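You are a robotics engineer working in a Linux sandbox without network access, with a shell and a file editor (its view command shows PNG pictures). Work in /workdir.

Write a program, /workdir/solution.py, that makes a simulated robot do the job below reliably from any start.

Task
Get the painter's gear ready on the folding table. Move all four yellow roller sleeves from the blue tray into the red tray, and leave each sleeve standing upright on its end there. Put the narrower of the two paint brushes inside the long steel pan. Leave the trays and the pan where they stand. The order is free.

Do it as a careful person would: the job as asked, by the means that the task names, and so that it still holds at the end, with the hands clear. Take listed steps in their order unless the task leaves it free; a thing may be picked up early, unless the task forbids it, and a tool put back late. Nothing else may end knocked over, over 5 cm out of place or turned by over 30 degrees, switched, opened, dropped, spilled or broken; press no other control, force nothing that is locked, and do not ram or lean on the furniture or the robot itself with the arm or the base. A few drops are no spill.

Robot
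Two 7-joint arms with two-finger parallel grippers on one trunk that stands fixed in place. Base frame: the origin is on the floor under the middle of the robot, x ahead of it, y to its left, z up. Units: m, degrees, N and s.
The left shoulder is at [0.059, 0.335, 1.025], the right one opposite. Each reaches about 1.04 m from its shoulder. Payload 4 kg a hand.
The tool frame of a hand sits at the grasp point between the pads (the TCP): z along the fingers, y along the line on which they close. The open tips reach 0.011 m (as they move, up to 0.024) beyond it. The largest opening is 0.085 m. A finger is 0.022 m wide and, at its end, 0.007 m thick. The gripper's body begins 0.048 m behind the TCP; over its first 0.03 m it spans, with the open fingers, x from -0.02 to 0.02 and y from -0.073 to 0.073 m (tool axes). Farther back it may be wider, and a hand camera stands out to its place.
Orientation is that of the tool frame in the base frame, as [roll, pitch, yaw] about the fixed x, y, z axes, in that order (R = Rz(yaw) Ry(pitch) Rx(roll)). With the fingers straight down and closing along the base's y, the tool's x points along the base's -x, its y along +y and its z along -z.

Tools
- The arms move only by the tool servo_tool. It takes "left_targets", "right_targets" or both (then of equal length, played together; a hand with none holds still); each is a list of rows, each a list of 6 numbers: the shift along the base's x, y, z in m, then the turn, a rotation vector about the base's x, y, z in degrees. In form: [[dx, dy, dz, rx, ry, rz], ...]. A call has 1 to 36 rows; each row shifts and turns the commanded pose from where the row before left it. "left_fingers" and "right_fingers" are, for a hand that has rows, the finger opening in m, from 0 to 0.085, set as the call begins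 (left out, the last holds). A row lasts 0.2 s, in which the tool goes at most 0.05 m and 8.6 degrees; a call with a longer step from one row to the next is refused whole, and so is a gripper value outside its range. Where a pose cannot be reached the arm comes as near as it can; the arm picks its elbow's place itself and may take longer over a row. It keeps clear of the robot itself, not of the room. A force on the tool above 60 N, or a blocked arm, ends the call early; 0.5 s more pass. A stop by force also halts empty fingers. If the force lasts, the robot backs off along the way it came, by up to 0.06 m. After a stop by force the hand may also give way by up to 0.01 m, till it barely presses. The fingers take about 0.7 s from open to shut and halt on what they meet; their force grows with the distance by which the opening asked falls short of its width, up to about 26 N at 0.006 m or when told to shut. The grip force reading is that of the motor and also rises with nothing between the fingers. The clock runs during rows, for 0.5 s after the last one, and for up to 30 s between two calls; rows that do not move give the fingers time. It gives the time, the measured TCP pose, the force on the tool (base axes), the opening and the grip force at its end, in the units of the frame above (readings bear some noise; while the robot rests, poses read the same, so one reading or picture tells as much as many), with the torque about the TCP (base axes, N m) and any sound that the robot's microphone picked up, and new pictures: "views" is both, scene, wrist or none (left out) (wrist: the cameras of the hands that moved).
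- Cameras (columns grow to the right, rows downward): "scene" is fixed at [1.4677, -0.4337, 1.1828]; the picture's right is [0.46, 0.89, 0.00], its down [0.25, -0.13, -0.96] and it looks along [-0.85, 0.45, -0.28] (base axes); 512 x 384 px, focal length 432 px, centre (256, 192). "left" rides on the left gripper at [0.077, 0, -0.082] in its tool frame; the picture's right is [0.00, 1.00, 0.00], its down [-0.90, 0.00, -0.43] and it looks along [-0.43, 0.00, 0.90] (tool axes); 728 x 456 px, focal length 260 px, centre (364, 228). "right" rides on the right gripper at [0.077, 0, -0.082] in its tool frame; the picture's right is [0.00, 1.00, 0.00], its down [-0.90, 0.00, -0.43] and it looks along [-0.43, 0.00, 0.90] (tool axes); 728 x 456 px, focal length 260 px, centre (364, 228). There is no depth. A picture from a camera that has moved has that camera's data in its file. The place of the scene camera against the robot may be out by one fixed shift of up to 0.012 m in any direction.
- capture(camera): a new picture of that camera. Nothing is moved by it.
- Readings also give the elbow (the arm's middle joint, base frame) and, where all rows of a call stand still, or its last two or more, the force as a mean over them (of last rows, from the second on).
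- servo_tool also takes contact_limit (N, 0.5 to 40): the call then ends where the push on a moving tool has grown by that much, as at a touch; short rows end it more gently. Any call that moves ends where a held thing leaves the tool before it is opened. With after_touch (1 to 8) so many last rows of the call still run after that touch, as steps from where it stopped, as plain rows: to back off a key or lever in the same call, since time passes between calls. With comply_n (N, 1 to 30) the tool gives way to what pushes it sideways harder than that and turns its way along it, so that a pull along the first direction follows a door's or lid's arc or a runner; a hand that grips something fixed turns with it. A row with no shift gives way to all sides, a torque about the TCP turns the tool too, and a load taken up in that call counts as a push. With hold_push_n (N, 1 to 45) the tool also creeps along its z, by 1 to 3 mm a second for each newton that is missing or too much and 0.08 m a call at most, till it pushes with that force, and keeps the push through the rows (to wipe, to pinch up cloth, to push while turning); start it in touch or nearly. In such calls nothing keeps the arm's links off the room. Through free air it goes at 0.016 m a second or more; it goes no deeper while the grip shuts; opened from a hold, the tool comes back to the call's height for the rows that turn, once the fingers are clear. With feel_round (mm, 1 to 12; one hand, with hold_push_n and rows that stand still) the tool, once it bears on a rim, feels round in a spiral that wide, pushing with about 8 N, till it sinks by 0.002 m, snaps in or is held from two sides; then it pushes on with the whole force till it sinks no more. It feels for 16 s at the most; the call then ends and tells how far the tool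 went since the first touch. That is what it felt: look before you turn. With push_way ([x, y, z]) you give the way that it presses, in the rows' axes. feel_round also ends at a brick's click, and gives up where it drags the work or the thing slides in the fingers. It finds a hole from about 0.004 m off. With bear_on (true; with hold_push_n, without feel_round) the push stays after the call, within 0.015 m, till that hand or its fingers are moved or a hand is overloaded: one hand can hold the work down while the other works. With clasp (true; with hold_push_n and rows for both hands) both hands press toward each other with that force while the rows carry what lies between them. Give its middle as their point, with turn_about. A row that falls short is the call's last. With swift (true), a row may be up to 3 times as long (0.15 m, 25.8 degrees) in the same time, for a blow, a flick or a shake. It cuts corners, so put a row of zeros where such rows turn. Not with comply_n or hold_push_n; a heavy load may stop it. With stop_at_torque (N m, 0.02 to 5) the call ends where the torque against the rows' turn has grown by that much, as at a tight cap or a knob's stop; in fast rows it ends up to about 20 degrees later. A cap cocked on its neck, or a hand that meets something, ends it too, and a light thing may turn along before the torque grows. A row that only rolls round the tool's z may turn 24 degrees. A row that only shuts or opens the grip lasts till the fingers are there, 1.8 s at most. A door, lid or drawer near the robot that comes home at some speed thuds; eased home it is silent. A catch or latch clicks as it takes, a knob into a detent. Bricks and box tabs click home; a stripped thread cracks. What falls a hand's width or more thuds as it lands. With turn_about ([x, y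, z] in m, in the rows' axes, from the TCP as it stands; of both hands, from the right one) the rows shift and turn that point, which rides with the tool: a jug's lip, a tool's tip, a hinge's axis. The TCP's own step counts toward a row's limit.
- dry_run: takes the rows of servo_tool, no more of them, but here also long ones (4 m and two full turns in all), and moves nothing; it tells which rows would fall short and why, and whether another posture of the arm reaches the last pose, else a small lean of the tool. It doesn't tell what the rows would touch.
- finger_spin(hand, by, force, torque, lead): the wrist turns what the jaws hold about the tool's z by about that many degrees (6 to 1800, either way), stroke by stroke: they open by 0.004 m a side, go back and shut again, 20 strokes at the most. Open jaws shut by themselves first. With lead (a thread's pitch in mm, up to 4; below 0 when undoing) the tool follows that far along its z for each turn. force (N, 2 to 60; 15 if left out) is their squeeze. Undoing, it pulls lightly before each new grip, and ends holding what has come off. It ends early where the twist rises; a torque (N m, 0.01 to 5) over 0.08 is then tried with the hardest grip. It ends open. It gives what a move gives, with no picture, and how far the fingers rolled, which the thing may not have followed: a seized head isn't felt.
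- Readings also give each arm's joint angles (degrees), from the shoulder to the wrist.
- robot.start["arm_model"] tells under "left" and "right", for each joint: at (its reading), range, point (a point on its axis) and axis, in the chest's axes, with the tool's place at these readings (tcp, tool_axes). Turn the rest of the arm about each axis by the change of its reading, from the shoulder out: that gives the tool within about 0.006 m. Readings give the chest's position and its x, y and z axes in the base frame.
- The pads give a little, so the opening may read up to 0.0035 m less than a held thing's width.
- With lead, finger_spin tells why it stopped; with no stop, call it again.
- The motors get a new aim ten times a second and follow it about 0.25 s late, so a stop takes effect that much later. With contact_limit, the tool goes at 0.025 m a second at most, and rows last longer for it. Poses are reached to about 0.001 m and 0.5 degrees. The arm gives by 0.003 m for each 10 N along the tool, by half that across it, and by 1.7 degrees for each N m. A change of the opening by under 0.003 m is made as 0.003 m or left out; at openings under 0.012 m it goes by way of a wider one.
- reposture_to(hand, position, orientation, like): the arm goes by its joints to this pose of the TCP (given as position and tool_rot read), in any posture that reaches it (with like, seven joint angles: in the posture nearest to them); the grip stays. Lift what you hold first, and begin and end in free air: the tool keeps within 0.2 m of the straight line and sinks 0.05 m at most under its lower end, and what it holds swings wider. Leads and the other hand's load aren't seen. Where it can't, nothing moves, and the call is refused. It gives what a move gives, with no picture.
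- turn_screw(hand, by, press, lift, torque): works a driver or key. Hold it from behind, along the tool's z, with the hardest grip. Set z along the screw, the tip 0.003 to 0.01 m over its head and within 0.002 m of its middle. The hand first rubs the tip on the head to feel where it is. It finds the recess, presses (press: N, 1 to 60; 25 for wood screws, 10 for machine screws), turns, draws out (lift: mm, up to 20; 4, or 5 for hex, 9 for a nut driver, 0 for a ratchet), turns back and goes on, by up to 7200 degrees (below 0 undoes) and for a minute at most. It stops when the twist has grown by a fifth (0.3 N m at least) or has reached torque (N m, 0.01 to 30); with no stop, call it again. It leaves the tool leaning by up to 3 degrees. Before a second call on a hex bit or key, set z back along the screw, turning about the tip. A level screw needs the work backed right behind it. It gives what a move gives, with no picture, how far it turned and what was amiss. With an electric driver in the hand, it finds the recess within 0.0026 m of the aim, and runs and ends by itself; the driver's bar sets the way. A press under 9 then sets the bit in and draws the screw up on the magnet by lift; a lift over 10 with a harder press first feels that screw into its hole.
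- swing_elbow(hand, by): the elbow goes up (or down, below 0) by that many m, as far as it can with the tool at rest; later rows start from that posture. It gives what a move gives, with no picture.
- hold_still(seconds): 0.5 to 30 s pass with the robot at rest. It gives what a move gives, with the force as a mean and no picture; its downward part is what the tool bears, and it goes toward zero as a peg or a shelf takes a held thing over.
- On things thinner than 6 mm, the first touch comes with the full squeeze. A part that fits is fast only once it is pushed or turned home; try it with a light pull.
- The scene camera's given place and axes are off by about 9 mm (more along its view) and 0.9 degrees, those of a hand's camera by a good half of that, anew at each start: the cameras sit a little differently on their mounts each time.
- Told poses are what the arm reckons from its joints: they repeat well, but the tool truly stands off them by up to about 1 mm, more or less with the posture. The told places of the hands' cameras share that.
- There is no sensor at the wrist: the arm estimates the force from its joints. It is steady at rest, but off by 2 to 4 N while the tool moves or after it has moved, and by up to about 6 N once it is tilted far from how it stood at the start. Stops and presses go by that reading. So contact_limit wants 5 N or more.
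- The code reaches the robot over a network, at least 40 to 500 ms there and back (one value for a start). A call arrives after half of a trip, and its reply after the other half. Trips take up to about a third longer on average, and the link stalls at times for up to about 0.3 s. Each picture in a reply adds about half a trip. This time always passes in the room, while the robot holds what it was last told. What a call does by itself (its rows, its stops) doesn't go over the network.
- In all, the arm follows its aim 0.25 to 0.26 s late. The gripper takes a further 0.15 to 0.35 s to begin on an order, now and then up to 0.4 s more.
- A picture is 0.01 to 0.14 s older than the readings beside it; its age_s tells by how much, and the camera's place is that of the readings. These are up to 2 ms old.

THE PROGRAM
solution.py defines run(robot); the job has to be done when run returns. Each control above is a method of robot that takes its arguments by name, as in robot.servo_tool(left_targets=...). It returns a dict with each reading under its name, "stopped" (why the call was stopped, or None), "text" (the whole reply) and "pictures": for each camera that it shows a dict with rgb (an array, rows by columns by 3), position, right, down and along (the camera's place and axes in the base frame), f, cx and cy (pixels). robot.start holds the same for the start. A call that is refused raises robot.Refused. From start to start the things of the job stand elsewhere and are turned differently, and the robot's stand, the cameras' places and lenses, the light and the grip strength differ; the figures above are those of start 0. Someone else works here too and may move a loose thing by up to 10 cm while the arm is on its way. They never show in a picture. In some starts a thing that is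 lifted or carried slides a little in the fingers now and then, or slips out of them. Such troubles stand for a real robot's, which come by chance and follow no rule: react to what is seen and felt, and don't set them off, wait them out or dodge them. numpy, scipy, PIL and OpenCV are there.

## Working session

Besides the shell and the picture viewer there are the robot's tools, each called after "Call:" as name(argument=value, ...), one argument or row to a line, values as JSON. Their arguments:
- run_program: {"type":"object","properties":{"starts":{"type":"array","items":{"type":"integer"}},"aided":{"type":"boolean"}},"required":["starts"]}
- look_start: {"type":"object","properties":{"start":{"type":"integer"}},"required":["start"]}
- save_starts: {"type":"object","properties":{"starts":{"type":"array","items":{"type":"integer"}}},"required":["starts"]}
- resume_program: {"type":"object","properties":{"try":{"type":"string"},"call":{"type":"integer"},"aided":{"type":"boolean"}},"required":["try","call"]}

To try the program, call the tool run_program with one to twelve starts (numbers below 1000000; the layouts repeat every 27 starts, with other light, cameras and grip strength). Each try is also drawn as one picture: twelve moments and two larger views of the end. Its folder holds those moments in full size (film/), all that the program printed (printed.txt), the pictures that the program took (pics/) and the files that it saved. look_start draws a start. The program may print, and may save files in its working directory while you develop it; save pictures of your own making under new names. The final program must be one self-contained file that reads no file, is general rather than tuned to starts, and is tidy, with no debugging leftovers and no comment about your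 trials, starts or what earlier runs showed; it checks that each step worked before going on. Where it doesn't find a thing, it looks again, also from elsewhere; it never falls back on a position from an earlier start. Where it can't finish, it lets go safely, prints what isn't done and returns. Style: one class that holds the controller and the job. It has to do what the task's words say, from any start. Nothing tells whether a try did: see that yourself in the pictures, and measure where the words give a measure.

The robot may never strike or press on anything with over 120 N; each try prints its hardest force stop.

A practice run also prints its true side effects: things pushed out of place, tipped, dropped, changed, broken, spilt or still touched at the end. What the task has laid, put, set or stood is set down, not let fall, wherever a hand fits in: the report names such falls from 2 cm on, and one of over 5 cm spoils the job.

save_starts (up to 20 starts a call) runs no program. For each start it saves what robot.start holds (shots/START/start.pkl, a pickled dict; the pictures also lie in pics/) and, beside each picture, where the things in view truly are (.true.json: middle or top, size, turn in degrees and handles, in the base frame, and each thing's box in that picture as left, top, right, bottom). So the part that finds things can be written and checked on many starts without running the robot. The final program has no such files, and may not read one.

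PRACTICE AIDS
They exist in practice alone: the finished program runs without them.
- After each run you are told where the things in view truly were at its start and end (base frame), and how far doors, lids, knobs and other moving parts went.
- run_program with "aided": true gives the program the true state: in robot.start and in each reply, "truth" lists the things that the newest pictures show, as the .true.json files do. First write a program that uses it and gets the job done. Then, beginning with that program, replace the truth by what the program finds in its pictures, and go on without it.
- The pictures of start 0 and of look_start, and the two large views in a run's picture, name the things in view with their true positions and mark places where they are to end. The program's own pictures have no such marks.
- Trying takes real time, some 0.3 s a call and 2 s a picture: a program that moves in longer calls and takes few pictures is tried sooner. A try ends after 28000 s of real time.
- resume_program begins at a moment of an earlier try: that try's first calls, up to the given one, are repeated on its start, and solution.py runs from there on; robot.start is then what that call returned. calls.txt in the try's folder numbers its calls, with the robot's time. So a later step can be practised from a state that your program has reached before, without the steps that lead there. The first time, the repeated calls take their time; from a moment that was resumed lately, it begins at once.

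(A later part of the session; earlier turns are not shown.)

```bash
cd /workdir; wc -l src/*.py dev/*.py; cat src/00_head.py src/05_shapes.py src/07_gripper.py src/10_motion.py
```

```text
  108 src/00_head.py
   74 src/05_shapes.py
   33 src/07_gripper.py
   97 src/10_motion.py
   93 src/20_camera.py
  190 src/30_seeing.py
  144 src/40_planning.py
  130 src/50_handling.py
  128 src/60_survey.py
    3 src/99_run.py
   15 dev/an.py
   14 dev/an2.py
   37 dev/base.py
   39 dev/cal.py
   30 dev/col.py
   47 dev/collect.py
   21 dev/e1.py
   61 dev/e2.py
   49 dev/hook.py
   18 dev/lay.py
   19 dev/meas.py
    1 dev/mode.py
   14 dev/mont.py
   38 dev/off.py
    4 dev/plain.py
    4 dev/quiet.py
   37 dev/reg.py
    7 dev/show.py
    6 dev/t1.py
   11 dev/t10.py
   11 dev/t11.py
   17 dev/t12.py
   26 dev/t13.py
   10 dev/t2.py
    7 dev/t3.py
   13 dev/t4.py
   11 dev/t5.py
   16 dev/t6.py
   18 dev/t7.py
   16 dev/t8.py
   11 dev/t9.py
   41 dev/trouble.py
 1669 total
"""Stand the four roller sleeves in the red tray and lay the narrow brush in the steel pan.

The hand cameras are calibrated from a first survey. Known shapes are then fitted to their
pictures, and every pick and place is chosen for reach and clearance, looked at again from
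close by, and checked afterwards. Lengths are in m and angles in degrees, in the base frame.
"""
from contextlib import suppress
from functools import lru_cache
from heapq import merge
from itertools import combinations, islice, product
from types import SimpleNamespace as Record

import cv2
import numpy as np
from scipy.optimize import least_squares
from scipy.spatial.transform import Rotation

HANDS = {"left": 1, "right": -1}
UP = np.array([0.0, 0.0, 1.0])

# Sizes of the things; a pair is half a length and half a width.
SLEEVE_RADIUS, SLEEVE_BORE, SLEEVE_LENGTH, SLEEVE_COUNT = 0.0283, 0.018, 0.23, 4
TRAY = Record(rim=(0.125, 0.095), foot=(0.125, 0.095), height=0.06, wall=0.005)
PAN = Record(rim=(0.15, 0.055), foot=(0.135, 0.04), height=0.08, wall=0.002)
FLOOR = 0.004
SLOTS = ((-0.064, -0.045), (-0.064, 0.045), (0.064, -0.045), (0.064, 0.045))
# A brush's x runs from its middle toward the bristles; the handle is given as (x, half width).
BRUSH_END, BRUSH_THICKNESS, FERRULE = 0.12, 0.015, (0.026, 0.06)
HANDLE = ((-0.119, 0.0075), (-0.041, 0.0123), (0.006, 0.0075))
BRUSH_DIVIDE = 0.063  # between the widths of a two-inch and a three-inch brush

# The arm and its gripper.
WRIST_BACK, WRIST_REACH, WIDE_OPEN, FINGER_HALF_WIDTH = 0.31, 0.722, 0.085, 0.011
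ELBOW_UP = [0, 30, 0, 70, 0, 60, 0]

# Rows of pictures over the table (x, tilt, first shift along y), and how often the job may start over.
SURVEY_ROWS = ((0.74, 33, 0.14), (0.57, 25, -0.14), (0.5, 15, 0.2), (0.66, 45, -0.07))
ROUNDS = 10

# The cell of a plan, and how far a fit may shift (m) and turn (degrees) a thing about its own axes.
CELL = 0.003
LEVEL, FREE = np.array([0.02, 0.02, 0, 0, 0, 10]), np.array([0.02, 0.02, 0.02, 0, 15, 10])


def unit(vector):
    return vector / np.linalg.norm(vector, axis=-1, keepdims=True)


def turn(rotation_vector):
    return Rotation.from_rotvec(rotation_vector, degrees=True).as_matrix()


def turn_of(rotation):
    return Rotation.from_matrix(rotation).as_rotvec(degrees=True)


def bearing(vector):
    return float(np.degrees(np.arctan2(vector[1], vector[0])))


def pose_of(position, rotation=np.eye(3)):
    pose = np.eye(4)
    pose[:3, :3], pose[:3, 3] = rotation, position
    return pose


def shifted(pose, shift):
    return pose_of(pose[:3, 3] + shift, pose[:3, :3])


def to_base(pose, points):
    return np.asarray(points) @ pose[:3, :3].T + pose[:3, 3]


def to_local(pose, points):
    return (np.asarray(points) - pose[:3, 3]) @ pose[:3, :3]


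def attitude(twist, tilt, toward=None):
    """Fingers down and camera toward `twist`, then tilted toward a bearing (by default the same)."""
    side = np.radians(twist if toward is None else toward)
    swing = turn(tilt * np.array([np.sin(side), -np.cos(side), 0.0]))
    return swing @ turn(twist * UP) @ np.diag([1.0, -1.0, -1.0])


def tilt_of(pose):
    return float(np.degrees(np.arccos(np.clip(-pose[2, 2], -1, 1))))


def twist_of(pose):
    return bearing((pose[0, 0] - pose[1, 1], pose[1, 0] + pose[0, 1]))


def between(start, end, shares):
    """Poses at these shares of the straight way from one pose to another."""
    shares = np.asarray(shares, float)[:, None]
    poses = np.tile(np.eye(4), (len(shares), 1, 1))
    poses[:, :3, :3] = turn(shares * turn_of(end[:3, :3] @ start[:3, :3].T)) @ start[:3, :3]
    poses[:, :3, 3] = start[:3, 3] + shares * (end[:3, 3] - start[:3, 3])
    return poses


def gap(start, end):
    """Distance and angle between two poses."""
    cosine = (np.sum(end[:3, :3] * start[:3, :3]) - 1) / 2
    return np.linalg.norm(end[:3, 3] - start[:3, 3]), np.degrees(np.arccos(np.clip(cosine, -1, 1)))


def box(half_length, half_width, middle=0.0):
    return np.array([(-1, -1), (1, -1), (1, 1), (-1, 1)]) * (half_length, half_width) + (middle, 0)


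def circle(radius):
    angles = np.radians(np.arange(0, 360, 30))
    return radius * np.c_[np.cos(angles), np.sin(angles)]


def mirrored(side):
    return np.r_[side, np.array(side)[::-1] * (1, -1)]


def solid(*slices):
    return np.vstack([np.c_[outline, np.full(len(outline), z)] for outline, z in slices])


def box_distance(points, half_sizes):
    beyond = abs(points) - half_sizes
    return np.linalg.norm(np.maximum(beyond, 0), axis=-1) + np.minimum(beyond.max(-1), 0)


def sleeve_distance(along, across):
    return box_distance(np.c_[along, np.linalg.norm(across, axis=1)], (SLEEVE_LENGTH / 2, SLEEVE_RADIUS))


# A shape has patterns that must all show in a plan of one colour layer, convex parts whose outline
# is fitted to the pictures, and a function that gives the distance of points from it.

def container_shape(layer, size):
    """The origin is the middle of the rim, with x along the length."""
    def distance(points):
        depth = -points[:, 2]
        section = size.rim + np.clip(depth / size.height, 0, 1)[:, None] * np.subtract(size.foot, size.rim)
        beyond = box_distance(points[:, :2], section)
        wall = box_distance(np.c_[beyond + size.wall / 2, depth - size.height], (size.wall / 2, size.height))
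        return np.minimum(wall, np.maximum(beyond, size.height - FLOOR - depth))

    if layer == "steel":
        rim = np.subtract(size.rim, size.wall / 2)
        outline, patterns = "edge", [[(box(size.wall, rim[1 - axis], side * rim[axis])[:, ::sign], sign)]
                                     for axis, sign in enumerate((1, -1)) for side in (-1, 1)]
    else:
        outline, patterns = layer, [[(box(*np.add(size.rim, grown)), value)
                                     for grown, value in ((0.015, -1), (0, 1), (-0.012, 0))]]
    return Record(layer=layer, outline=outline, least=0.3, yaws=range(0, 180, 3), give=LEVEL, size=size, patterns=patterns,
                  parts=[solid((box(*size.rim), 0), (box(*size.foot), -size.height))], distance=distance)


def brush_shape(width):
    def distance(points):
        half_widths = np.interp(points[:, 0], *zip(*HANDLE, (FERRULE[0], width / 2)))
        return box_distance(points, np.c_[np.broadcast_arrays(BRUSH_END, half_widths, BRUSH_THICKNESS / 2)])

    bristles = box((BRUSH_END - FERRULE[1]) / 2, width / 2, (BRUSH_END + FERRULE[1]) / 2)
    wood = [mirrored(HANDLE), mirrored([HANDLE[-1], (FERRULE[0], width / 2)]), bristles]
    margin = mirrored([(-BRUSH_END - 0.012, 0.025), (0, 0.025), (BRUSH_END + 0.012, width / 2 + 0.025)])
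    return Record(layer="wood", outline="wood", least=0.45, yaws=range(0, 360, 4), give=FREE, width=width,
                  patterns=[[(margin, -1), *((part, 1) for part in wood)]], distance=distance,
                  parts=[solid((part, -BRUSH_THICKNESS / 3), (part, BRUSH_THICKNESS / 2)) for part in wood])


# A standing sleeve has its origin at its top, a fallen one in its middle, with x along it.
STANDING = Record(layer="pale", outline="dark", least=0.4, yaws=[0], give=LEVEL * (1, 1, 0, 0, 0, 0),
                  patterns=[[(circle(SLEEVE_RADIUS), 1), (circle(SLEEVE_BORE), -1)]],
                  parts=[solid((circle(SLEEVE_BORE), 0))],
                  distance=lambda points: sleeve_distance(points[:, 2] + SLEEVE_LENGTH / 2, points[:, :2]))
FALLEN = Record(layer="yellow", outline="yellow", least=0.35, yaws=range(0, 180, 5), give=FREE,
                patterns=[[(box(SLEEVE_LENGTH / 2 + 0.015, SLEEVE_RADIUS + 0.015), -1),
                           (box(SLEEVE_LENGTH / 2, SLEEVE_RADIUS), 1)]],
                parts=[solid(*((circle(SLEEVE_RADIUS), end * SLEEVE_LENGTH / 2) for end in (-1, 1)))[:, ::-1]],
                distance=lambda points: sleeve_distance(points[:, 0], points[:, 1:]))


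def links(opening):
    """One side of the gripper as bars in the tool frame: (y, z) to (y, z), half width, half depth."""
    swing = np.arcsin((opening / 2 - 0.0055) / 0.0575)
    drive = np.radians(32.5) - swing
    joint = np.array([opening / 2 + 0.0077, 0.0575 * np.cos(swing) - 0.0775])
    heel, root = joint + [0.018, -0.0065], np.array([0.0306, -0.0835])
    knuckle = root + 0.0318 * np.array([np.cos(drive), np.sin(drive)])
    pad = np.array([opening / 2 + 0.0036, joint[1]])
    return [(pad + [0, 0.008], pad + [0, 0.0412], FINGER_HALF_WIDTH, 0.0036),
            (joint + [0.001, 0.018], joint, 0.0135, 0.006),
            (joint + [0.002, 0.012], heel, 0.0135, 0.006),
            (joint, np.array([0.0132, -0.0775]), 0.0195, 0.006),
            (heel, knuckle, 0.011, 0.0055),
            (knuckle, root, 0.011, 0.006),
            (np.array([0.0, -0.075]), np.array([0.03, -0.075]), 0.03, 0.012)]


def fingertip(opening):
    _, pad_end, _, depth = links(opening)[0]
    return pad_end[1] + depth


@lru_cache(maxsize=None)
def hand_balls(opening):
    """The camera, wrist and gripper as balls in the tool frame: rows of x, y, z and radius."""
    balls = [(0.08, 0, -0.095, 0.03), (0.05, 0, -0.12, 0.025)]
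    balls += [(0, 0, -back, 0.038 if back < 0.14 else 0.047) for back in np.arange(0.105, WRIST_BACK, 0.025)]
    for start, end, width, depth in links(opening):
        middles = np.linspace(start, end, int(np.linalg.norm(end - start) / depth) + 2)
        balls += [(x * (width - depth), side * y, z, depth) for (y, z), x, side in product(middles, (-1, 0, 1), (1, -1))]
    return np.array(balls)


class PainterJob:
    """The controller of both arms, what their cameras have found, and the job itself."""

    def __init__(self, robot):
        self.robot = robot
        self.state = dict(robot.start)
        self.aim = {hand: self.tool(hand) for hand in HANDS}
        chest = np.array(self.state["chest position"])
        arms = self.state["arm_model"]
        self.shoulder = {hand: chest + arms[hand]["point"][1] for hand in HANDS}
        self.mount = {hand: np.zeros(6) for hand in HANDS}
        self.gains = {hand: np.ones(3) for hand in HANDS}
        self.table = self.table_outline = None
        self.high = 1.12
        self.red = self.blue = self.pan = self.brush = self.wide_brush = None
        self.sleeves = []
        self.stood_at = []
        self.load = None

    # ---------------------------------------------------------------- moving the arms

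    def tool(self, hand):
        rotation = Rotation.from_euler("xyz", self.state[hand + "_tool_rot"], degrees=True)
        return pose_of(self.state[hand + "_position"], rotation.as_matrix())

    def opening(self, hand):
        return self.state[hand + "_opening"]

    @staticmethod
    def rows_through(poses):
        return [[*map(float, b[:3, 3] - a[:3, 3]), *map(float, turn_of(b[:3, :3] @ a[:3, :3].T))]
                for a, b in zip(poses, poses[1:])]

    def servo(self, tracks, **options):
        """Play one pose a row for each hand in `tracks`; returns why it stopped, or None."""
        for first in range(0, len(next(iter(tracks.values()))), 36):
            parts = {hand: list(track[first:first + 36]) for hand, track in tracks.items()}
            targets = {hand + "_targets": self.rows_through([self.aim[hand], *part])
                       for hand, part in parts.items()}
            reply = self.robot.servo_tool(**targets, **options)
            self.state.update(reply)
            stopped = reply["stopped"]
            for hand, part in parts.items():
                off, angle = gap(self.tool(hand), part[-1])
                if not stopped and (off > 0.008 or angle > 3):
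                    stopped = "fell short"
                self.aim[hand] = self.tool(hand) if stopped else part[-1]
            if stopped:
                return stopped
        return None

    def track(self, hand, waypoints, step=0.045, at_least=1):
        """One pose a row through the waypoints, easing into and out of each leg."""
        poses, start = [], self.aim[hand]
        for end in waypoints:
            distance, angle = gap(start, end)
            count = max(int(np.ceil(1.5 * max(distance / step, angle / min(8.2, 250 * step)))), at_least)
            share = np.arange(1, count + 1) / count
            poses.extend(between(start, end, share * share * (3 - 2 * share)))
            start = end
        return poses

    def move(self, hand, *waypoints, step=0.045, fingers=None):
        options = {} if fingers is None else {hand + "_fingers": fingers}
        poses = self.track(hand, waypoints, step)
        return self.servo({hand: poses + poses[-1:]}, **options)

    def move_both(self, goals, **options):
        count = max(len(self.track(hand, [goal])) for hand, goal in goals.items())
        return self.servo({hand: self.track(hand, [goal], at_least=count) + [goal]
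                           for hand, goal in goals.items()}, **options)

    def feel(self, hand, goal, force=6.0):
        """Go slowly toward the goal; returns why the hand stopped before it, or None."""
        count = int(gap(self.aim[hand], goal)[0] / 0.004) + 1
        track = between(self.aim[hand], goal, np.arange(1, count + 1) / count)
        return self.servo({hand: track}, contact_limit=force)

    def set_fingers(self, hand, opening, rows=5):
        self.servo({hand: [self.aim[hand]] * rows}, **{hand + "_fingers": float(opening)})

    def unwind(self, hand):
        """Bring an arm whose elbow has wandered aside back to its plain posture."""
        if abs(self.state[hand + "_joint angles"][2]) > 55:
            with suppress(self.robot.Refused):
                self.state.update(self.robot.reposture_to(hand=hand, position=self.state[hand + "_position"],
                                                          orientation=self.state[hand + "_tool_rot"], like=ELBOW_UP))
                self.aim[hand] = self.tool(hand)

    def reachable(self, hand, waypoints):
        """Whether the arm's own controller can follow these waypoints from where it is."""
        rows = self.rows_through([self.aim[hand], *waypoints])
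        try:
            return "fall short" not in self.robot.dry_run(**{hand + "_targets": rows})["text"]
        except self.robot.Refused:
            return False
```

```bash
cd /workdir; cat src/20_camera.py src/30_seeing.py
```

```text
    # ---------------------------------------------------------------- cameras

    def snap(self, hand):
        """A new picture of a hand's camera, as a view."""
        picture = self.robot.capture(camera=hand)["pictures"][hand]
        axes = np.array([picture["right"], picture["down"], picture["along"]]).T
        view = Record(hand=hand, rgb=np.asarray(picture["rgb"], np.uint8), f=picture["f"],
                      centre=np.array([picture["cx"], picture["cy"]]) - 0.5,
                      told=pose_of(picture["position"], axes), tool=self.tool(hand),
                      opening=self.opening(hand), layers=None)
        view.pose = view.told @ self.mount_error(self.mount[hand])
        return view

    @staticmethod
    def mount_error(values):
        return pose_of(values[3:] / 1000, turn(values[:3]))

    @staticmethod
    def project(view, points):
        local = to_local(view.pose, points)
        return local[..., :2] / np.maximum(local[..., 2:], 1e-3) * view.f + view.centre

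    @staticmethod
    def rays(view, pixels):
        flat = (np.asarray(pixels, float) - view.centre) / view.f
        return unit(np.concatenate([flat, np.ones_like(flat[..., :1])], -1))

    def match_features(self, views):
        """Rays to the same features in pairs of views: (first view, second view, ray, ray)."""
        detector, found = cv2.SIFT_create(1200, contrastThreshold=0.015), []
        for view in views:
            grey = cv2.GaussianBlur(cv2.cvtColor(view.rgb, cv2.COLOR_RGB2GRAY), (0, 0), 0.6)
            keys, marks = detector.detectAndCompute(grey, self.unhidden(view, margin=0.012))
            found.append((self.rays(view, [np.array(key.pt) - 0.25 for key in keys]), marks)
                         if len(keys) > 2 else None)
        matches = []
        for i, j in combinations(range(len(views)), 2):
            if found[i] and found[j]:
                matches += [(i, j, found[i][0][best.queryIdx], found[j][0][best.trainIdx])
                            for best, second in cv2.BFMatcher().knnMatch(found[i][1], found[j][1], k=2)
                            if best.distance < 0.72 * second.distance]
        return [np.array(column) for column in zip(*matches)]

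    def calibrate(self, views):
        """Find how both cameras really sit on their hands, and the table's height and outline."""
        matches = self.match_features(views)
        if not matches:
            return False

        def meet(values):
            errors = {hand: self.mount_error(part) for hand, part in zip(HANDS, values.reshape(2, 6))}
            poses = np.array([view.told @ errors[view.hand] for view in views])
            first, second = poses[matches[0]], poses[matches[1]]
            a = np.einsum("nij,nj->ni", first[:, :3, :3], matches[2])
            b = np.einsum("nij,nj->ni", second[:, :3, :3], matches[3])
            base, normal = second[:, :3, 3] - first[:, :3, 3], np.cross(a, b)
            spread = np.linalg.norm(normal, axis=1) + 1e-9
            ranges = np.array([np.sum(np.cross(base, ray) * normal, 1) for ray in (b, a)]) / spread ** 2
            miss = np.sum(base * normal, 1) / spread / (np.hypot(*ranges) + 1e-9) * views[0].f
            return miss, first[:, :3, 3] + a * ranges[0][:, None], ranges.min(0), spread

        miss, _, ranges, spread = meet(np.zeros(12))
        sound = (abs(miss) < 15) & (ranges > 0.15) & (ranges < 2) & (spread > 0.05)
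        matches = [column[sound] for column in matches]
        values, usual = np.zeros(12), np.tile([0.5, 0.5, 0.5, 4, 4, 8], 2)
        for tolerance in (2.0, 0.4):
            values = least_squares(lambda v: np.r_[meet(v)[0], 0.3 * v / usual], values,
                                   loss="cauchy", f_scale=tolerance, x_scale=usual).x
        miss, points, _, spread = meet(values)
        good = abs(miss) < 0.7
        points = points[good & (spread > 0.15) & (points[:, 0] > 0.3) & (points[:, 2] > 0.4)]
        heights = points[:, 2]
        hands = np.array([view.hand for view in views])[matches[0][good]]
        if len(heights) < 100 or min(np.sum(hands == hand) for hand in HANDS) < 100:
            return False
        commonest = heights[np.argmax([np.sum(abs(heights - z) < 0.003) for z in heights])]
        top = points[abs(heights - commonest) < 0.004]
        self.table, self.table_outline = float(np.median(top[:, 2])), cv2.convexHull(np.float32(top[:, :2]))
        self.mount = dict(zip(HANDS, values.reshape(2, 6)))
        for view in views:
            view.pose = view.told @ self.mount_error(self.mount[view.hand])
        return True

    def unhidden(self, view, margin=0.002):
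        """The pixels of a view that its own gripper doesn't cover."""
        mask = np.full(view.rgb.shape[:2], 255, np.uint8)
        for (start, end, width, depth), side in product(links(view.opening), (1, -1)):
            corners = [(x * (width + margin), side * (y + dy * (depth + margin)), z + dz * (depth + margin))
                       for y, z in (start, end) for x, dy, dz in product((-1, 1), repeat=3)]
            pixels = np.clip(self.project(view, to_base(view.tool, corners)), -4000, 4000)
            cv2.fillConvexPoly(mask, cv2.convexHull(np.int32(pixels)), 0)
        return mask

    # ---------------------------------------------------------------- finding things

    def balance_colours(self, views):
        """Take each camera's colour cast from the grey of the room."""
        for hand in HANDS:
            pixels = np.vstack([view.rgb[::4, ::4][self.unhidden(view)[::4, ::4] > 0]
                                for view in views if view.hand == hand]).astype(float)
            low, high = pixels.min(1), pixels.max(1)
            grey = pixels[(low > 50) & (high < 240) & (high < 1.6 * low)]
            if len(grey) > 1000:
                self.gains[hand] = np.median(grey / grey.mean(1, keepdims=True), 0)

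    def layer(self, view, name):
        """How much each pixel looks like one kind of thing, and how far it could show that thing."""
        if view.layers is None:
            raw = cv2.GaussianBlur(np.float32(view.rgb), (0, 0), 1.0)
            colours = raw / np.float32(self.gains[view.hand])
            light = colours.mean(2) + 20
            r, g, b = cv2.split(colours / light[..., None])
            tint = cv2.dilate(np.ptp([r, g, b], axis=0), np.ones((5, 5)))
            # Overexposure hides the red of wood first, then the green of yellow, and at last all colour.
            clipped, burnt, white = (np.clip((raw[..., :last].min(2) - 232) / 20, 0, 1) for last in (1, 2, 3))
            yellow = np.clip((g - b - 1.5 * abs(r - g) * (1 - burnt)) / 0.09, 0, 1) * np.clip(light / 80 - 0.8, 0, 1)
            brown = np.minimum(r - g + 0.08 * clipped * (g - b > 0.13), 1.5 * (g - b))
            view.layers = {kind: np.float32(np.clip(values, 0, 1)) for kind, values in dict(
                red=(r - g) / 0.3 - 0.8,
                blue=(b - r) / 0.3 - 0.8,
                yellow=yellow + 0.7 * white,
                pale=yellow + burnt,
                wood=np.clip(brown / 0.09 - 0.2, 0, 1) * np.minimum(2 - (r - g) / 0.25, 1),
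                steel=np.log(light) / 6,
                edge=np.minimum(np.hypot(*np.gradient(np.log(light))) / 0.06, 1) * np.minimum(2 - tint / 0.12, 1),
                dark=1.3 - light / 200,
                seen=self.unhidden(view)).items()}
        seen = view.layers["seen"]
        if name in ("red", "blue", "edge"):
            seen = seen * (cv2.dilate(view.layers["yellow"], np.ones((3, 3))) < 0.8)
        return view.layers[name], seen

    def sample(self, view, name, pixels):
        pixels = np.float32(np.clip(pixels, -9, 9999))
        return [cv2.remap(image, pixels, None, cv2.INTER_LINEAR) for image in self.layer(view, name)]

    def plan(self, views, name, pose, radius):
        """A layer as it lies in the xy plane of a pose; the views from straight above count most.

        Steel has no colour, so its plan holds edges: complex numbers with twice the angle of their normals.
        """
        steps = CELL * np.arange(-int(radius / CELL), int(radius / CELL) + 1)
        points = to_base(pose, np.dstack(np.broadcast_arrays(steps, steps[:, None], 0.0)))
        total, weights = 0, 1e-3
        for view in views:
            values, seen = self.sample(view, name, self.project(view, points))
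            if name == "steel":
                slope = np.gradient(values, axis=1) + 1j * np.gradient(values, axis=0)
                values, seen = slope ** 2 / (abs(slope) ** 2 + 0.007 ** 2), cv2.erode(np.floor(seen), None)
            weight = seen * unit(view.pose[:3, 3] - points)[..., 2] ** 6
            total, weights = total + weight * values, weights + weight
        return total / weights, points

    @staticmethod
    def stencil(pattern, yaw):
        """A filter that gives the mean of a plan inside a pattern less the mean beside it."""
        radius = int(max(np.linalg.norm(outline, axis=1).max() for outline, _ in pattern) / CELL) + 1
        fine = np.zeros((6 * radius + 3,) * 2, np.float32)
        for outline, value in pattern:
            corners = 3 * (outline @ turn(yaw * UP)[:2, :2].T / CELL + radius) + 1
            cv2.fillPoly(fine, [np.int32(np.round(corners))], value)
        fine /= np.where(fine > 0, np.sum(fine > 0), np.sum(fine < 0)) + 1
        return 9 * cv2.resize(fine, (2 * radius + 1,) * 2, interpolation=cv2.INTER_AREA)

    def match(self, plan, shape, yaw):
        """How well a shape that is turned by this angle shows at each place of a plan."""
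        plan = np.float32(np.real(plan * np.exp(-2j * np.radians(yaw))) if np.iscomplexobj(plan) else plan)
        return np.min([cv2.filter2D(plan, -1, self.stencil(pattern, yaw), borderType=cv2.BORDER_CONSTANT)
                       for pattern in shape.patterns], 0)

    def search(self, views, shape, heights):
        """The level poses at these heights over the table where a shape's patterns show: (score, pose)."""
        found = []
        for height in heights:
            plan, points = self.plan(views, shape.layer, pose_of((0.85, 0, self.table + height)), 0.75)
            scores = np.array([self.match(plan, shape, yaw) for yaw in shape.yaws])
            best = scores.max(0)
            for row, column in np.argwhere((best == cv2.dilate(best, np.ones((13, 13)))) & (best > shape.least)):
                yaw, spot = shape.yaws[np.argmax(scores[:, row, column])], points[row, column]
                if cv2.pointPolygonTest(self.table_outline, tuple(spot[:2]), True) > -0.03:
                    found.append((best[row, column], pose_of(spot, turn(yaw * UP))))
        return sorted(found, key=lambda entry: -entry[0])

    def edges(self, view, shape, pose, reach):
        """Pair a shape's outline in a view with the strongest edges within reach of it.

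        Gives the visible points in the shape's frame, their outward normals in the picture,
        the edges' pixels, and which of the points have an edge at all.
        """
        points, normals = [], []
        for corners in shape.parts:
            pixels = self.project(view, to_base(pose, corners))
            hull = cv2.convexHull(np.float32(pixels), returnPoints=False).ravel()
            for a, b in zip(hull, np.roll(hull, -1)):
                count = int(np.linalg.norm(corners[b] - corners[a]) / 0.005) + 1
                points += list(corners[a] + (np.arange(count)[:, None] + 0.5) / count * (corners[b] - corners[a]))
                normals += [unit(pixels[b] - pixels[a])[::-1] * (1, -1)] * count
        points, normals = np.reshape(points, (-1, 3)), np.reshape(normals, (-1, 2))
        span = int(reach * view.f / max(gap(view.pose, pose)[0], 0.1)) + 4
        offsets = np.arange(-span, span + 1)
        pixels = self.project(view, to_base(pose, points))
        values, seen = self.sample(view, shape.outline, pixels[:, None] + offsets[:, None] * normals[:, None])
        drops = (values[:, :-4] - values[:, 4:] + values[:, 1:-3] - values[:, 3:-1]) / 2
        drops *= np.minimum(seen[:, :-4], seen[:, 4:]) > 0.99
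        best = np.argmax(drops * (1 - 0.6 * (offsets[2:-2] / span) ** 2), 1)
        weights = np.maximum(drops, 0) ** 2 * (abs(np.arange(drops.shape[1]) - best[:, None]) <= 2)
        targets = pixels + normals * (weights @ offsets[2:-2] / (weights.sum(1) + 1e-9))[:, None]
        visible = seen[:, span - 3:span + 4].min(1) > 0.99
        return points[visible], normals[visible], targets[visible], drops.max(1)[visible] > 0.2

    def fit(self, views, shape, pose, give=None):
        """Bring a shape's outline onto the edges in the views; the thing found, with the share that fits."""
        views = sorted(views, key=lambda view: -unit(view.pose[:3, 3] - pose[:3, 3])[2])[:4]
        slacks = [1 + 0.001 * view.f / gap(view.pose, pose)[0] for view in views]
        give = shape.give if give is None else give

        def placed(values):
            return pose @ pose_of((values * give)[:3], turn((values * give)[3:]))

        def misses(values):
            moved = placed(values)
            return np.concatenate([
                np.sum((self.project(view, to_base(moved, points)) - targets) * normals, 1)[sharp] / slack
                for view, slack, (points, normals, targets, sharp) in zip(views, slacks, pairs)])

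        values = np.zeros(6)
        for reach, tolerance in ((0.02, 4), (0.012, 3), (0.006, 2), (0.003, 1), (0.003, 1)):
            pairs = [self.edges(view, shape, placed(values), reach) for view in views]
            values = least_squares(lambda v: np.r_[misses(v), v], values, loss="cauchy", f_scale=tolerance,
                                   max_nfev=12).x
        visible = sum(len(points) for points, *_ in pairs)
        return Record(shape=shape, pose=placed(values), visible=visible,
                      share=np.sum(abs(misses(values)) < 1.5) / (visible + 3))

    def find(self, views, shape, heights, tries, adapt=None):
        """The distinct things of a shape in the views, the clearest first."""
        fits = []
        for score, pose in self.search(views, shape, heights)[:tries]:
            thing = self.fit(views, shape, pose)
            fits.append((score, adapt(views, thing) if adapt else thing))
        things = []
        for _, thing in sorted(fits, key=lambda entry: -entry[0] * entry[1].share):
            if thing.share > 0.55 and all(gap(thing.pose, other.pose)[0] > 0.04 for other in things):
                things.append(thing)
        return things

    def find_container(self, views, layer, size):
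        return next(iter(self.find(views, container_shape(layer, size), [size.height], 3)), None)

    def find_sleeves(self, views):
        sleeves = self.find(views, STANDING, [FLOOR + SLEEVE_LENGTH], 8)
        if len(sleeves) < SLEEVE_COUNT:
            rest = [self.without(view, sleeves) for view in views]
            sleeves += self.find(rest, FALLEN, (0.03, 0.06, 0.09), 8)
        return sleeves[:SLEEVE_COUNT]

    def without(self, view, standing):
        """A copy of a view in which these standing sleeves count as hidden."""
        seen = self.layer(view, "yellow")[1].copy()
        body = solid(*((circle(SLEEVE_RADIUS + 0.004), z) for z in (0, -SLEEVE_LENGTH)))
        for sleeve in standing:
            pixels = np.clip(self.project(view, to_base(sleeve.pose, body)), -4000, 4000)
            cv2.fillConvexPoly(seen, cv2.convexHull(np.int32(pixels)), 0)
        return Record(**{**vars(view), "layers": {**view.layers, "seen": seen}})

    def measure_brush(self, views, brush):
        """Fit a brush again with the width that its bristles show, and level if it lies on the table."""
        plan, _ = self.plan(views, "wood", brush.pose @ pose_of((np.mean([FERRULE[1], BRUSH_END]), 0, 0.005)), 0.07)
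        profile = plan[:, abs(np.arange(len(plan)) - len(plan) // 2) < 0.02 / CELL].mean(1)
        width = CELL * np.sum(np.clip(5 * profile / (profile.max() + 1e-6) - 2, 0, 1))
        brush = self.fit(views, brush_shape(max(width, 0.02)), brush.pose)
        if to_base(brush.pose, [(-BRUSH_END, 0, 0), (BRUSH_END, 0, 0)])[:, 2].max() > self.table + 0.022:
            return brush
        level = pose_of((*brush.pose[:2, 3], self.table + BRUSH_THICKNESS / 2), turn(bearing(brush.pose[:, 0]) * UP))
        return self.fit(views, brush.shape, level, LEVEL)

    def find_brushes(self, views):
        """The narrow and the wide brush, told apart by their bristles; None for one that doesn't show."""
        brushes = self.find(views, brush_shape(BRUSH_DIVIDE), (0.008, 0.045, 0.085), 8, self.measure_brush)[:2]
        brushes.sort(key=lambda brush: brush.shape.width)
        narrow = brushes.pop(0) if brushes and brushes[0].shape.width < BRUSH_DIVIDE else None
        return narrow, brushes[-1] if brushes else None
```

```bash
cd /workdir; cat src/40_planning.py src/50_handling.py
```

```text
    # ---------------------------------------------------------------- choosing grips and ways

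    def room(self, poses, balls, but=None):
        """How near balls that are carried through these poses come to the table and the things."""
        points = np.vstack([to_base(pose, balls[:, :3]) for pose in poses])
        things = (self.red, self.blue, self.pan, self.brush, self.wide_brush, *self.sleeves)
        distances = [thing.shape.distance(to_local(thing.pose, points)) for thing in things if thing and thing is not but]
        return np.min(np.min([points[:, 2] - self.table, *distances], 0) - np.tile(balls[:, 3], len(poses)))

    def room_between(self, start, end, balls, but=None):
        distance, angle = gap(start, end)
        return self.room(between(start, end, np.linspace(0, 1, int(distance / 0.012 + angle / 4) + 2)), balls, but)

    def wrist(self, hand, pose):
        """Where the wrist is from its shoulder at a tool pose."""
        return pose[:3, 3] - WRIST_BACK * pose[:3, 2] - self.shoulder[hand]

    def strain(self, hand, pose):
        """How awkward a tool pose is for an arm; infinite beyond its reach."""
        reach, twist, tilt = np.linalg.norm(self.wrist(hand, pose)), abs(twist_of(pose)), tilt_of(pose)
        if not 0.3 < reach < WRIST_REACH or twist > 140 or tilt > 68:
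            return np.inf
        return twist / 150 + tilt / 200 + 2 * max(reach - 0.68, 0) - 0.5 * HANDS[hand] * pose[1, 3]

    def raised(self, hand, pose, height):
        """A tool pose lifted to a height, and drawn in as far as the arm's reach asks."""
        pose = shifted(pose, max(height - pose[2, 3], 0) * UP)
        wrist = self.wrist(hand, pose)
        spare = np.sqrt(max((WRIST_REACH - 0.005) ** 2 - wrist[2] ** 2, 0)) / np.linalg.norm(wrist[:2])
        return shifted(pose, min(spare - 1, 0) * wrist * (1, 1, 0))

    def route(self, hand, start, goal, lowest, balls, but=None):
        """Waypoints up, across and down that keep these balls clear, as low as may be; or None."""
        for height in (lowest, self.high - 0.03, self.high + 0.1):
            up, over = (self.raised(hand, pose, max(height, lowest)) for pose in (start, goal))
            if self.room_between(up, over, balls, but) > 0.015:
                return [up, over, goal]
        return None

    def sleeve_grips(self, sleeve):
        """Grips across a sleeve, near an end that is to be its top.

        A grip's `frame` is the pose of the thing as gripped, and `balls` fill the thing in that frame.
        """
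        end = pose_of((SLEEVE_LENGTH / 2, 0, 0), turn((0, 90, 0)))
        frames = [sleeve.pose] if sleeve.shape is STANDING else [
            sleeve.pose @ pose_of(np.zeros(3), turn(yaw * UP)) @ end for yaw in (0, 180)]
        balls = np.array([(0, 0, -z, SLEEVE_RADIUS) for z in np.linspace(SLEEVE_RADIUS, SLEEVE_LENGTH - SLEEVE_RADIUS, 12)]
                         + [(x, y, 0.006 - SLEEVE_LENGTH, 0.006) for x, y in circle(SLEEVE_RADIUS - 0.006)])
        tilts = (12, 20, 28, 36, 44, 52, 60, -28, -44, -60)
        for frame, depth, twist, tilt in product(frames, (0.031, 0.05), range(0, 360, 15), tilts):
            rotation = attitude(twist, tilt)
            pose = frame @ pose_of(-depth * UP - 0.005 * rotation[:, 2], rotation)
            if abs(pose[2, 1]) < 0.3:
                yield Record(pose=pose, back=0.085 * UP, frame=frame, balls=balls, lift=0.095, press=0.01,
                             open=WIDE_OPEN, squeeze=0.031, held=0.033, release=0.066,
                             cost=abs(tilt_of(pose) - 30) / 80 + 10 * depth + 3 * abs(pose[2, 1]))

    def brush_grips(self, brush, ferrule_too=False):
        """Grips across a brush's handle or ferrule, with the fingertips just clear of what it lies on."""
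        width = brush.shape.width
        lengths = np.linspace(-1, 1, 24) * (BRUSH_END - BRUSH_THICKNESS / 2)
        halves = np.interp(lengths, *zip(*HANDLE, (FERRULE[0], width / 2))) - BRUSH_THICKNESS / 2
        balls = np.array([(x, side * y, 0, BRUSH_THICKNESS / 2) for x, y in zip(lengths, halves) for side in (-1, 0, 1)])
        spots = [(HANDLE[1][0], 0.022), (-0.015, 0.018)] + [(np.mean(FERRULE), round(width, 3))] * ferrule_too
        for (x, held), clear, twist, tilt, skew in product(spots, (0.0025, 0.0065), (0, 180), range(0, 68, 2),
                                                           (0, -15, 15, -30, 30)):
            poses = [pose_of((x, 0, clear - BRUSH_THICKNESS / 2), attitude(twist + extra, tilt))
                     @ pose_of((FINGER_HALF_WIDTH, 0, -fingertip(held))) for extra in (skew, 0)]
            pose = brush.pose @ poses[0]
            # A skewed grip turns the brush into line with the fingers as they shut.
            yield Record(pose=pose, back=-0.1 * pose[:3, 2], frame=pose @ np.linalg.inv(poses[1]), balls=balls,
                         lift=0.11, press=0, open=min(held + 0.024 + abs(skew) / 2000, WIDE_OPEN), squeeze=0,
                         held=held, release=held + 0.009,
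                         cost=tilt / 100 + 100 * clear + abs(skew) / 12 + 15 * min(abs(x - spots[0][0]), 0.02))

    def rests_in_tray(self, grip):
        """Poses for a gripped sleeve in the red tray, with their costs; the far slots are filled first."""
        source = (self.blue or grip.thing).pose
        for slot, spin in product(SLOTS, range(0, 360, 15)):
            top = to_base(self.red.pose, (*slot, FLOOR + SLEEVE_LENGTH - TRAY.height))
            frame = pose_of(top, turn(spin * UP))
            yield 8 * gap(frame, grip.frame)[0] - 14 * gap(frame, source)[0], frame

    def rests_in_pan(self, grip):
        """Poses for a gripped brush along the pan, with the bristles at its floor; best nearly level."""
        for yaw, pitch, rise in product((0, 180), range(0, 20, 2), (0.001, 0.004)):
            middle = rise + BRUSH_END * np.sin(np.radians(pitch))
            yield 30 * (middle + rise), self.pan.pose @ pose_of(
                (0, 0, FLOOR - PAN.height + BRUSH_THICKNESS / 2 + middle), turn(yaw * UP) @ turn((0, pitch, 0)))

    def rests_nearer(self, grip):
        """Poses on the table, nearer to the shoulder, for a brush that can't be laid in the pan from where it is."""
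        inward = bearing(self.shoulder[grip.hand] - grip.frame[:3, 3])
        yaw = bearing(grip.frame[:, 0])
        askew = (inward - yaw + 90) % 180 - 90
        for distance, aside, share in product((0.05, 0.08, 0.11, 0.14), (0, -20, 20, -40, 40), (0, 0.5, 1)):
            spot = grip.frame[:3, 3] + turn((inward + aside) * UP)[:, 0] * distance
            yield (10 * abs(distance - 0.11) + abs(aside) / 100 + (1 - share) * abs(askew) / 30,
                   pose_of((*spot[:2], self.table + BRUSH_THICKNESS / 2 + 0.001), turn((yaw + share * askew) * UP)))

    def deliveries(self, grip, start):
        """Clear ways from `start` to where the gripped thing may be let go, with their costs, the best first."""
        hold = np.linalg.inv(grip.pose) @ grip.frame
        hand = hand_balls(grip.release)
        laden = np.r_[hand, np.c_[to_base(hold, grip.balls[:, :3]), grip.balls[:, 3]]]
        goals = [(cost, frame @ np.linalg.inv(hold)) for cost, frame in grip.rests(grip)]
        goals = [(cost + self.strain(grip.hand, goal) + gap(grip.pose, goal)[1] / 300, goal) for cost, goal in goals
                 if abs(twist_of(goal) - twist_of(grip.pose)) < 165]
        for cost, goal in sorted(goals, key=lambda entry: entry[0]):
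            descent = shifted(goal, grip.lift * UP), shifted(goal, 0.012 * UP)
            if (cost < np.inf and self.room([goal], hand, grip.thing) > 0.005
                    and self.room_between(*descent, laden, grip.thing) > 0.006):
                lowest = max(grip.pose[2, 3], goal[2, 3]) + grip.lift
                way = self.route(grip.hand, start, goal, lowest, laden, grip.thing)
                if way:
                    yield cost, way

    def options(self, hand, thing, grips, rests):
        """The grips with which a hand can take a thing to a rest: (cost, grip, way), the easiest first."""
        fitting = []
        for grip in grips:
            cost = grip.cost + self.strain(hand, grip.pose)
            room = self.room([grip.pose], hand_balls(grip.open)) if cost < np.inf else 0
            if room > 0.002:
                fitting.append((cost - 25 * min(room, 0.012), Record(**vars(grip), hand=hand, thing=thing, rests=rests)))
        for cost, grip in sorted(fitting, key=lambda entry: entry[0])[:150]:
            ends = shifted(grip.pose, grip.back), shifted(grip.pose, 0.2 * UP)
            if min(self.room_between(grip.pose, end, hand_balls(grip.open)) for end in ends) > 0.002:
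                for more, way in islice(self.deliveries(grip, grip.pose), 1):
                    yield cost + more, grip, way

    def choose(self, thing, grips, rests):
        """The best grip that one of the arms can really follow through, with its approach; or None."""
        grips = list(grips)
        options = merge(*(self.options(hand, thing, grips, rests) for hand in HANDS), key=lambda entry: entry[0])
        for _, grip, way in islice(options, 25):
            hand = grip.hand
            self.park(*(other for other in HANDS if other != hand))
            grip.approach = self.route(hand, self.aim[hand], shifted(grip.pose, grip.back), 0, hand_balls(grip.open))
            if grip.approach and self.reachable(hand, [*grip.approach, grip.pose, *way]):
                return grip
        return None

    # ---------------------------------------------------------------- picking up and setting down

    def go(self, hand, *waypoints, **options):
        stopped = self.move(hand, *waypoints, **options)
        if stopped:
            raise RuntimeError(f"the {hand} arm didn't get there: {stopped}")

    def go_both(self, goals, **options):
        stopped = self.move_both(goals, **options)
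        if stopped:
            raise RuntimeError(f"the arms didn't get there: {stopped}")

    def rise(self, *hands):
        for hand in hands:
            if self.aim[hand][2, 3] < self.high - 0.04:
                self.move(hand, self.raised(hand, self.aim[hand], self.high))

    def park(self, *hands):
        goals = {hand: pose_of((0.5, HANDS[hand] * 0.58, self.high), attitude(0, 15)) for hand in hands}
        if any(gap(self.aim[hand], goal)[0] > 0.02 for hand, goal in goals.items()):
            self.rise(*hands)
            self.go_both(goals)

    def holding(self, hand):
        return self.opening(hand) > 0.008 and self.state[hand + "_grip_force"] > 3

    def check_hold(self, grip):
        self.servo({grip.hand: [self.aim[grip.hand]] * 3})
        if not self.holding(grip.hand):
            raise RuntimeError(f"the {grip.hand} hand lost what it held")

    def carry(self, grip, waypoints, step=0.025):
        """Move with a load; a stop that leaves the load in the hand and nothing in its way is passed over."""
        for goal in waypoints:
            for _ in range(4):
                distance, angle = gap(self.aim[grip.hand], goal)
                stopped = (distance > 0.001 or angle > 0.5) and self.move(grip.hand, goal, step=step)
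                if stopped or not self.holding(grip.hand):
                    self.check_hold(grip)
                if not stopped or "held thing" not in stopped:
                    break
            if stopped:
                raise RuntimeError(f"the {grip.hand} arm didn't get there: {stopped}")

    def aim_at(self, grip, tolerance):
        """Look at the thing from close by and move the grip with it; returns how far that is."""
        thing = grip.thing
        seen = self.fit([self.snap(grip.hand)], thing.shape, thing.pose, np.minimum(thing.shape.give, LEVEL))
        change = seen.pose @ np.linalg.inv(thing.pose)
        distance, angle = gap(grip.pose, change @ grip.pose)
        if seen.share < 0.5 or distance > tolerance or angle > 6:
            raise RuntimeError("the thing to be picked up isn't where it was")
        thing.pose, grip.pose, grip.frame = seen.pose, change @ grip.pose, change @ grip.frame
        return distance

    def pick_up(self, grip):
        hand = grip.hand
        self.go(hand, *grip.approach, fingers=grip.open)
        self.aim_at(grip, 0.012)
        self.go(hand, shifted(grip.pose, 0.6 * grip.back), step=0.025)
        if self.feel(hand, grip.pose, 10):
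            raise RuntimeError(f"the {hand} hand touched something on its way down")
        if self.aim_at(grip, 0.008) > 0.003:
            self.go(hand, grip.pose, step=0.005)
        self.set_fingers(hand, grip.squeeze, rows=7)
        if not self.holding(hand) or abs(self.opening(hand) - grip.held) > 0.009:
            self.set_fingers(hand, grip.open)
            raise RuntimeError(f"the {hand} hand didn't get a proper hold")
        self.load = grip

    def look_at_container(self, hand, container):
        """Follow a container that has been moved, as far as the hand's camera shows it."""
        view = self.snap(hand)
        seen = self.fit([view], container.shape, container.pose)
        if seen.visible > 30:
            if seen.share < 0.5:
                seen = self.find_container([view], container.shape.layer, container.shape.size)
            if seen is None:
                raise RuntimeError("the container isn't where it was")
            container.pose = seen.pose

    def bring(self, grip, container):
        """Carry the load over its rest, looking at the container there; the tool pose to let go at."""
        hand = grip.hand
        for _ in range(4):
            ways = islice(self.deliveries(grip, self.aim[hand]), 10)
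            way = next((way for _, way in ways if self.reachable(hand, way)), None)
            if way is None:
                break
            arrived = gap(self.aim[hand], way[1])[0] < 0.012
            self.carry(grip, way[:2])
            if arrived or container is None:
                return way[2]
            self.look_at_container(hand, container)
        raise RuntimeError("there is no clear way to set the load down")

    def set_down(self, grip, rest):
        """Lower the load till it bears or is at its rest, let go and draw the hand up; the load's pose."""
        hand, bottom = grip.hand, shifted(rest, -grip.press * UP)
        self.carry(grip, [shifted(rest, 0.035 * UP)], step=0.02)
        for _ in range(2):
            if not self.feel(hand, bottom) or self.aim[hand][2, 3] < rest[2, 3] + 0.005:
                break
        self.check_hold(grip)
        if self.aim[hand][2, 3] > rest[2, 3] + 0.025:
            raise RuntimeError("something is in the way under the load")
        self.release(grip)
        return rest @ np.linalg.inv(grip.pose) @ grip.frame

    def release(self, grip):
        hand = grip.hand
        self.set_fingers(hand, grip.release, rows=7)
        self.load = None
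        self.go(hand, shifted(self.aim[hand], 0.1 * UP), step=0.02)

    def let_go_safely(self):
        """After a setback, put a load back where it came from or else down where it is."""
        grip = self.load
        if grip and self.holding(grip.hand):
            try:
                height = max(self.aim[grip.hand][2, 3], self.high + 0.1 if grip.press else 0, grip.pose[2, 3] + grip.lift)
                self.carry(grip, [self.raised(grip.hand, pose, height) for pose in (self.aim[grip.hand], grip.pose)])
                self.set_down(grip, grip.pose)
            except (RuntimeError, self.robot.Refused):
                if self.load and self.holding(grip.hand):
                    self.feel(grip.hand, shifted(self.aim[grip.hand], (self.table - self.aim[grip.hand][2, 3]) * UP))
                    self.set_fingers(grip.hand, grip.release, rows=7)
        self.load = None
        self.rise(*HANDS)
```

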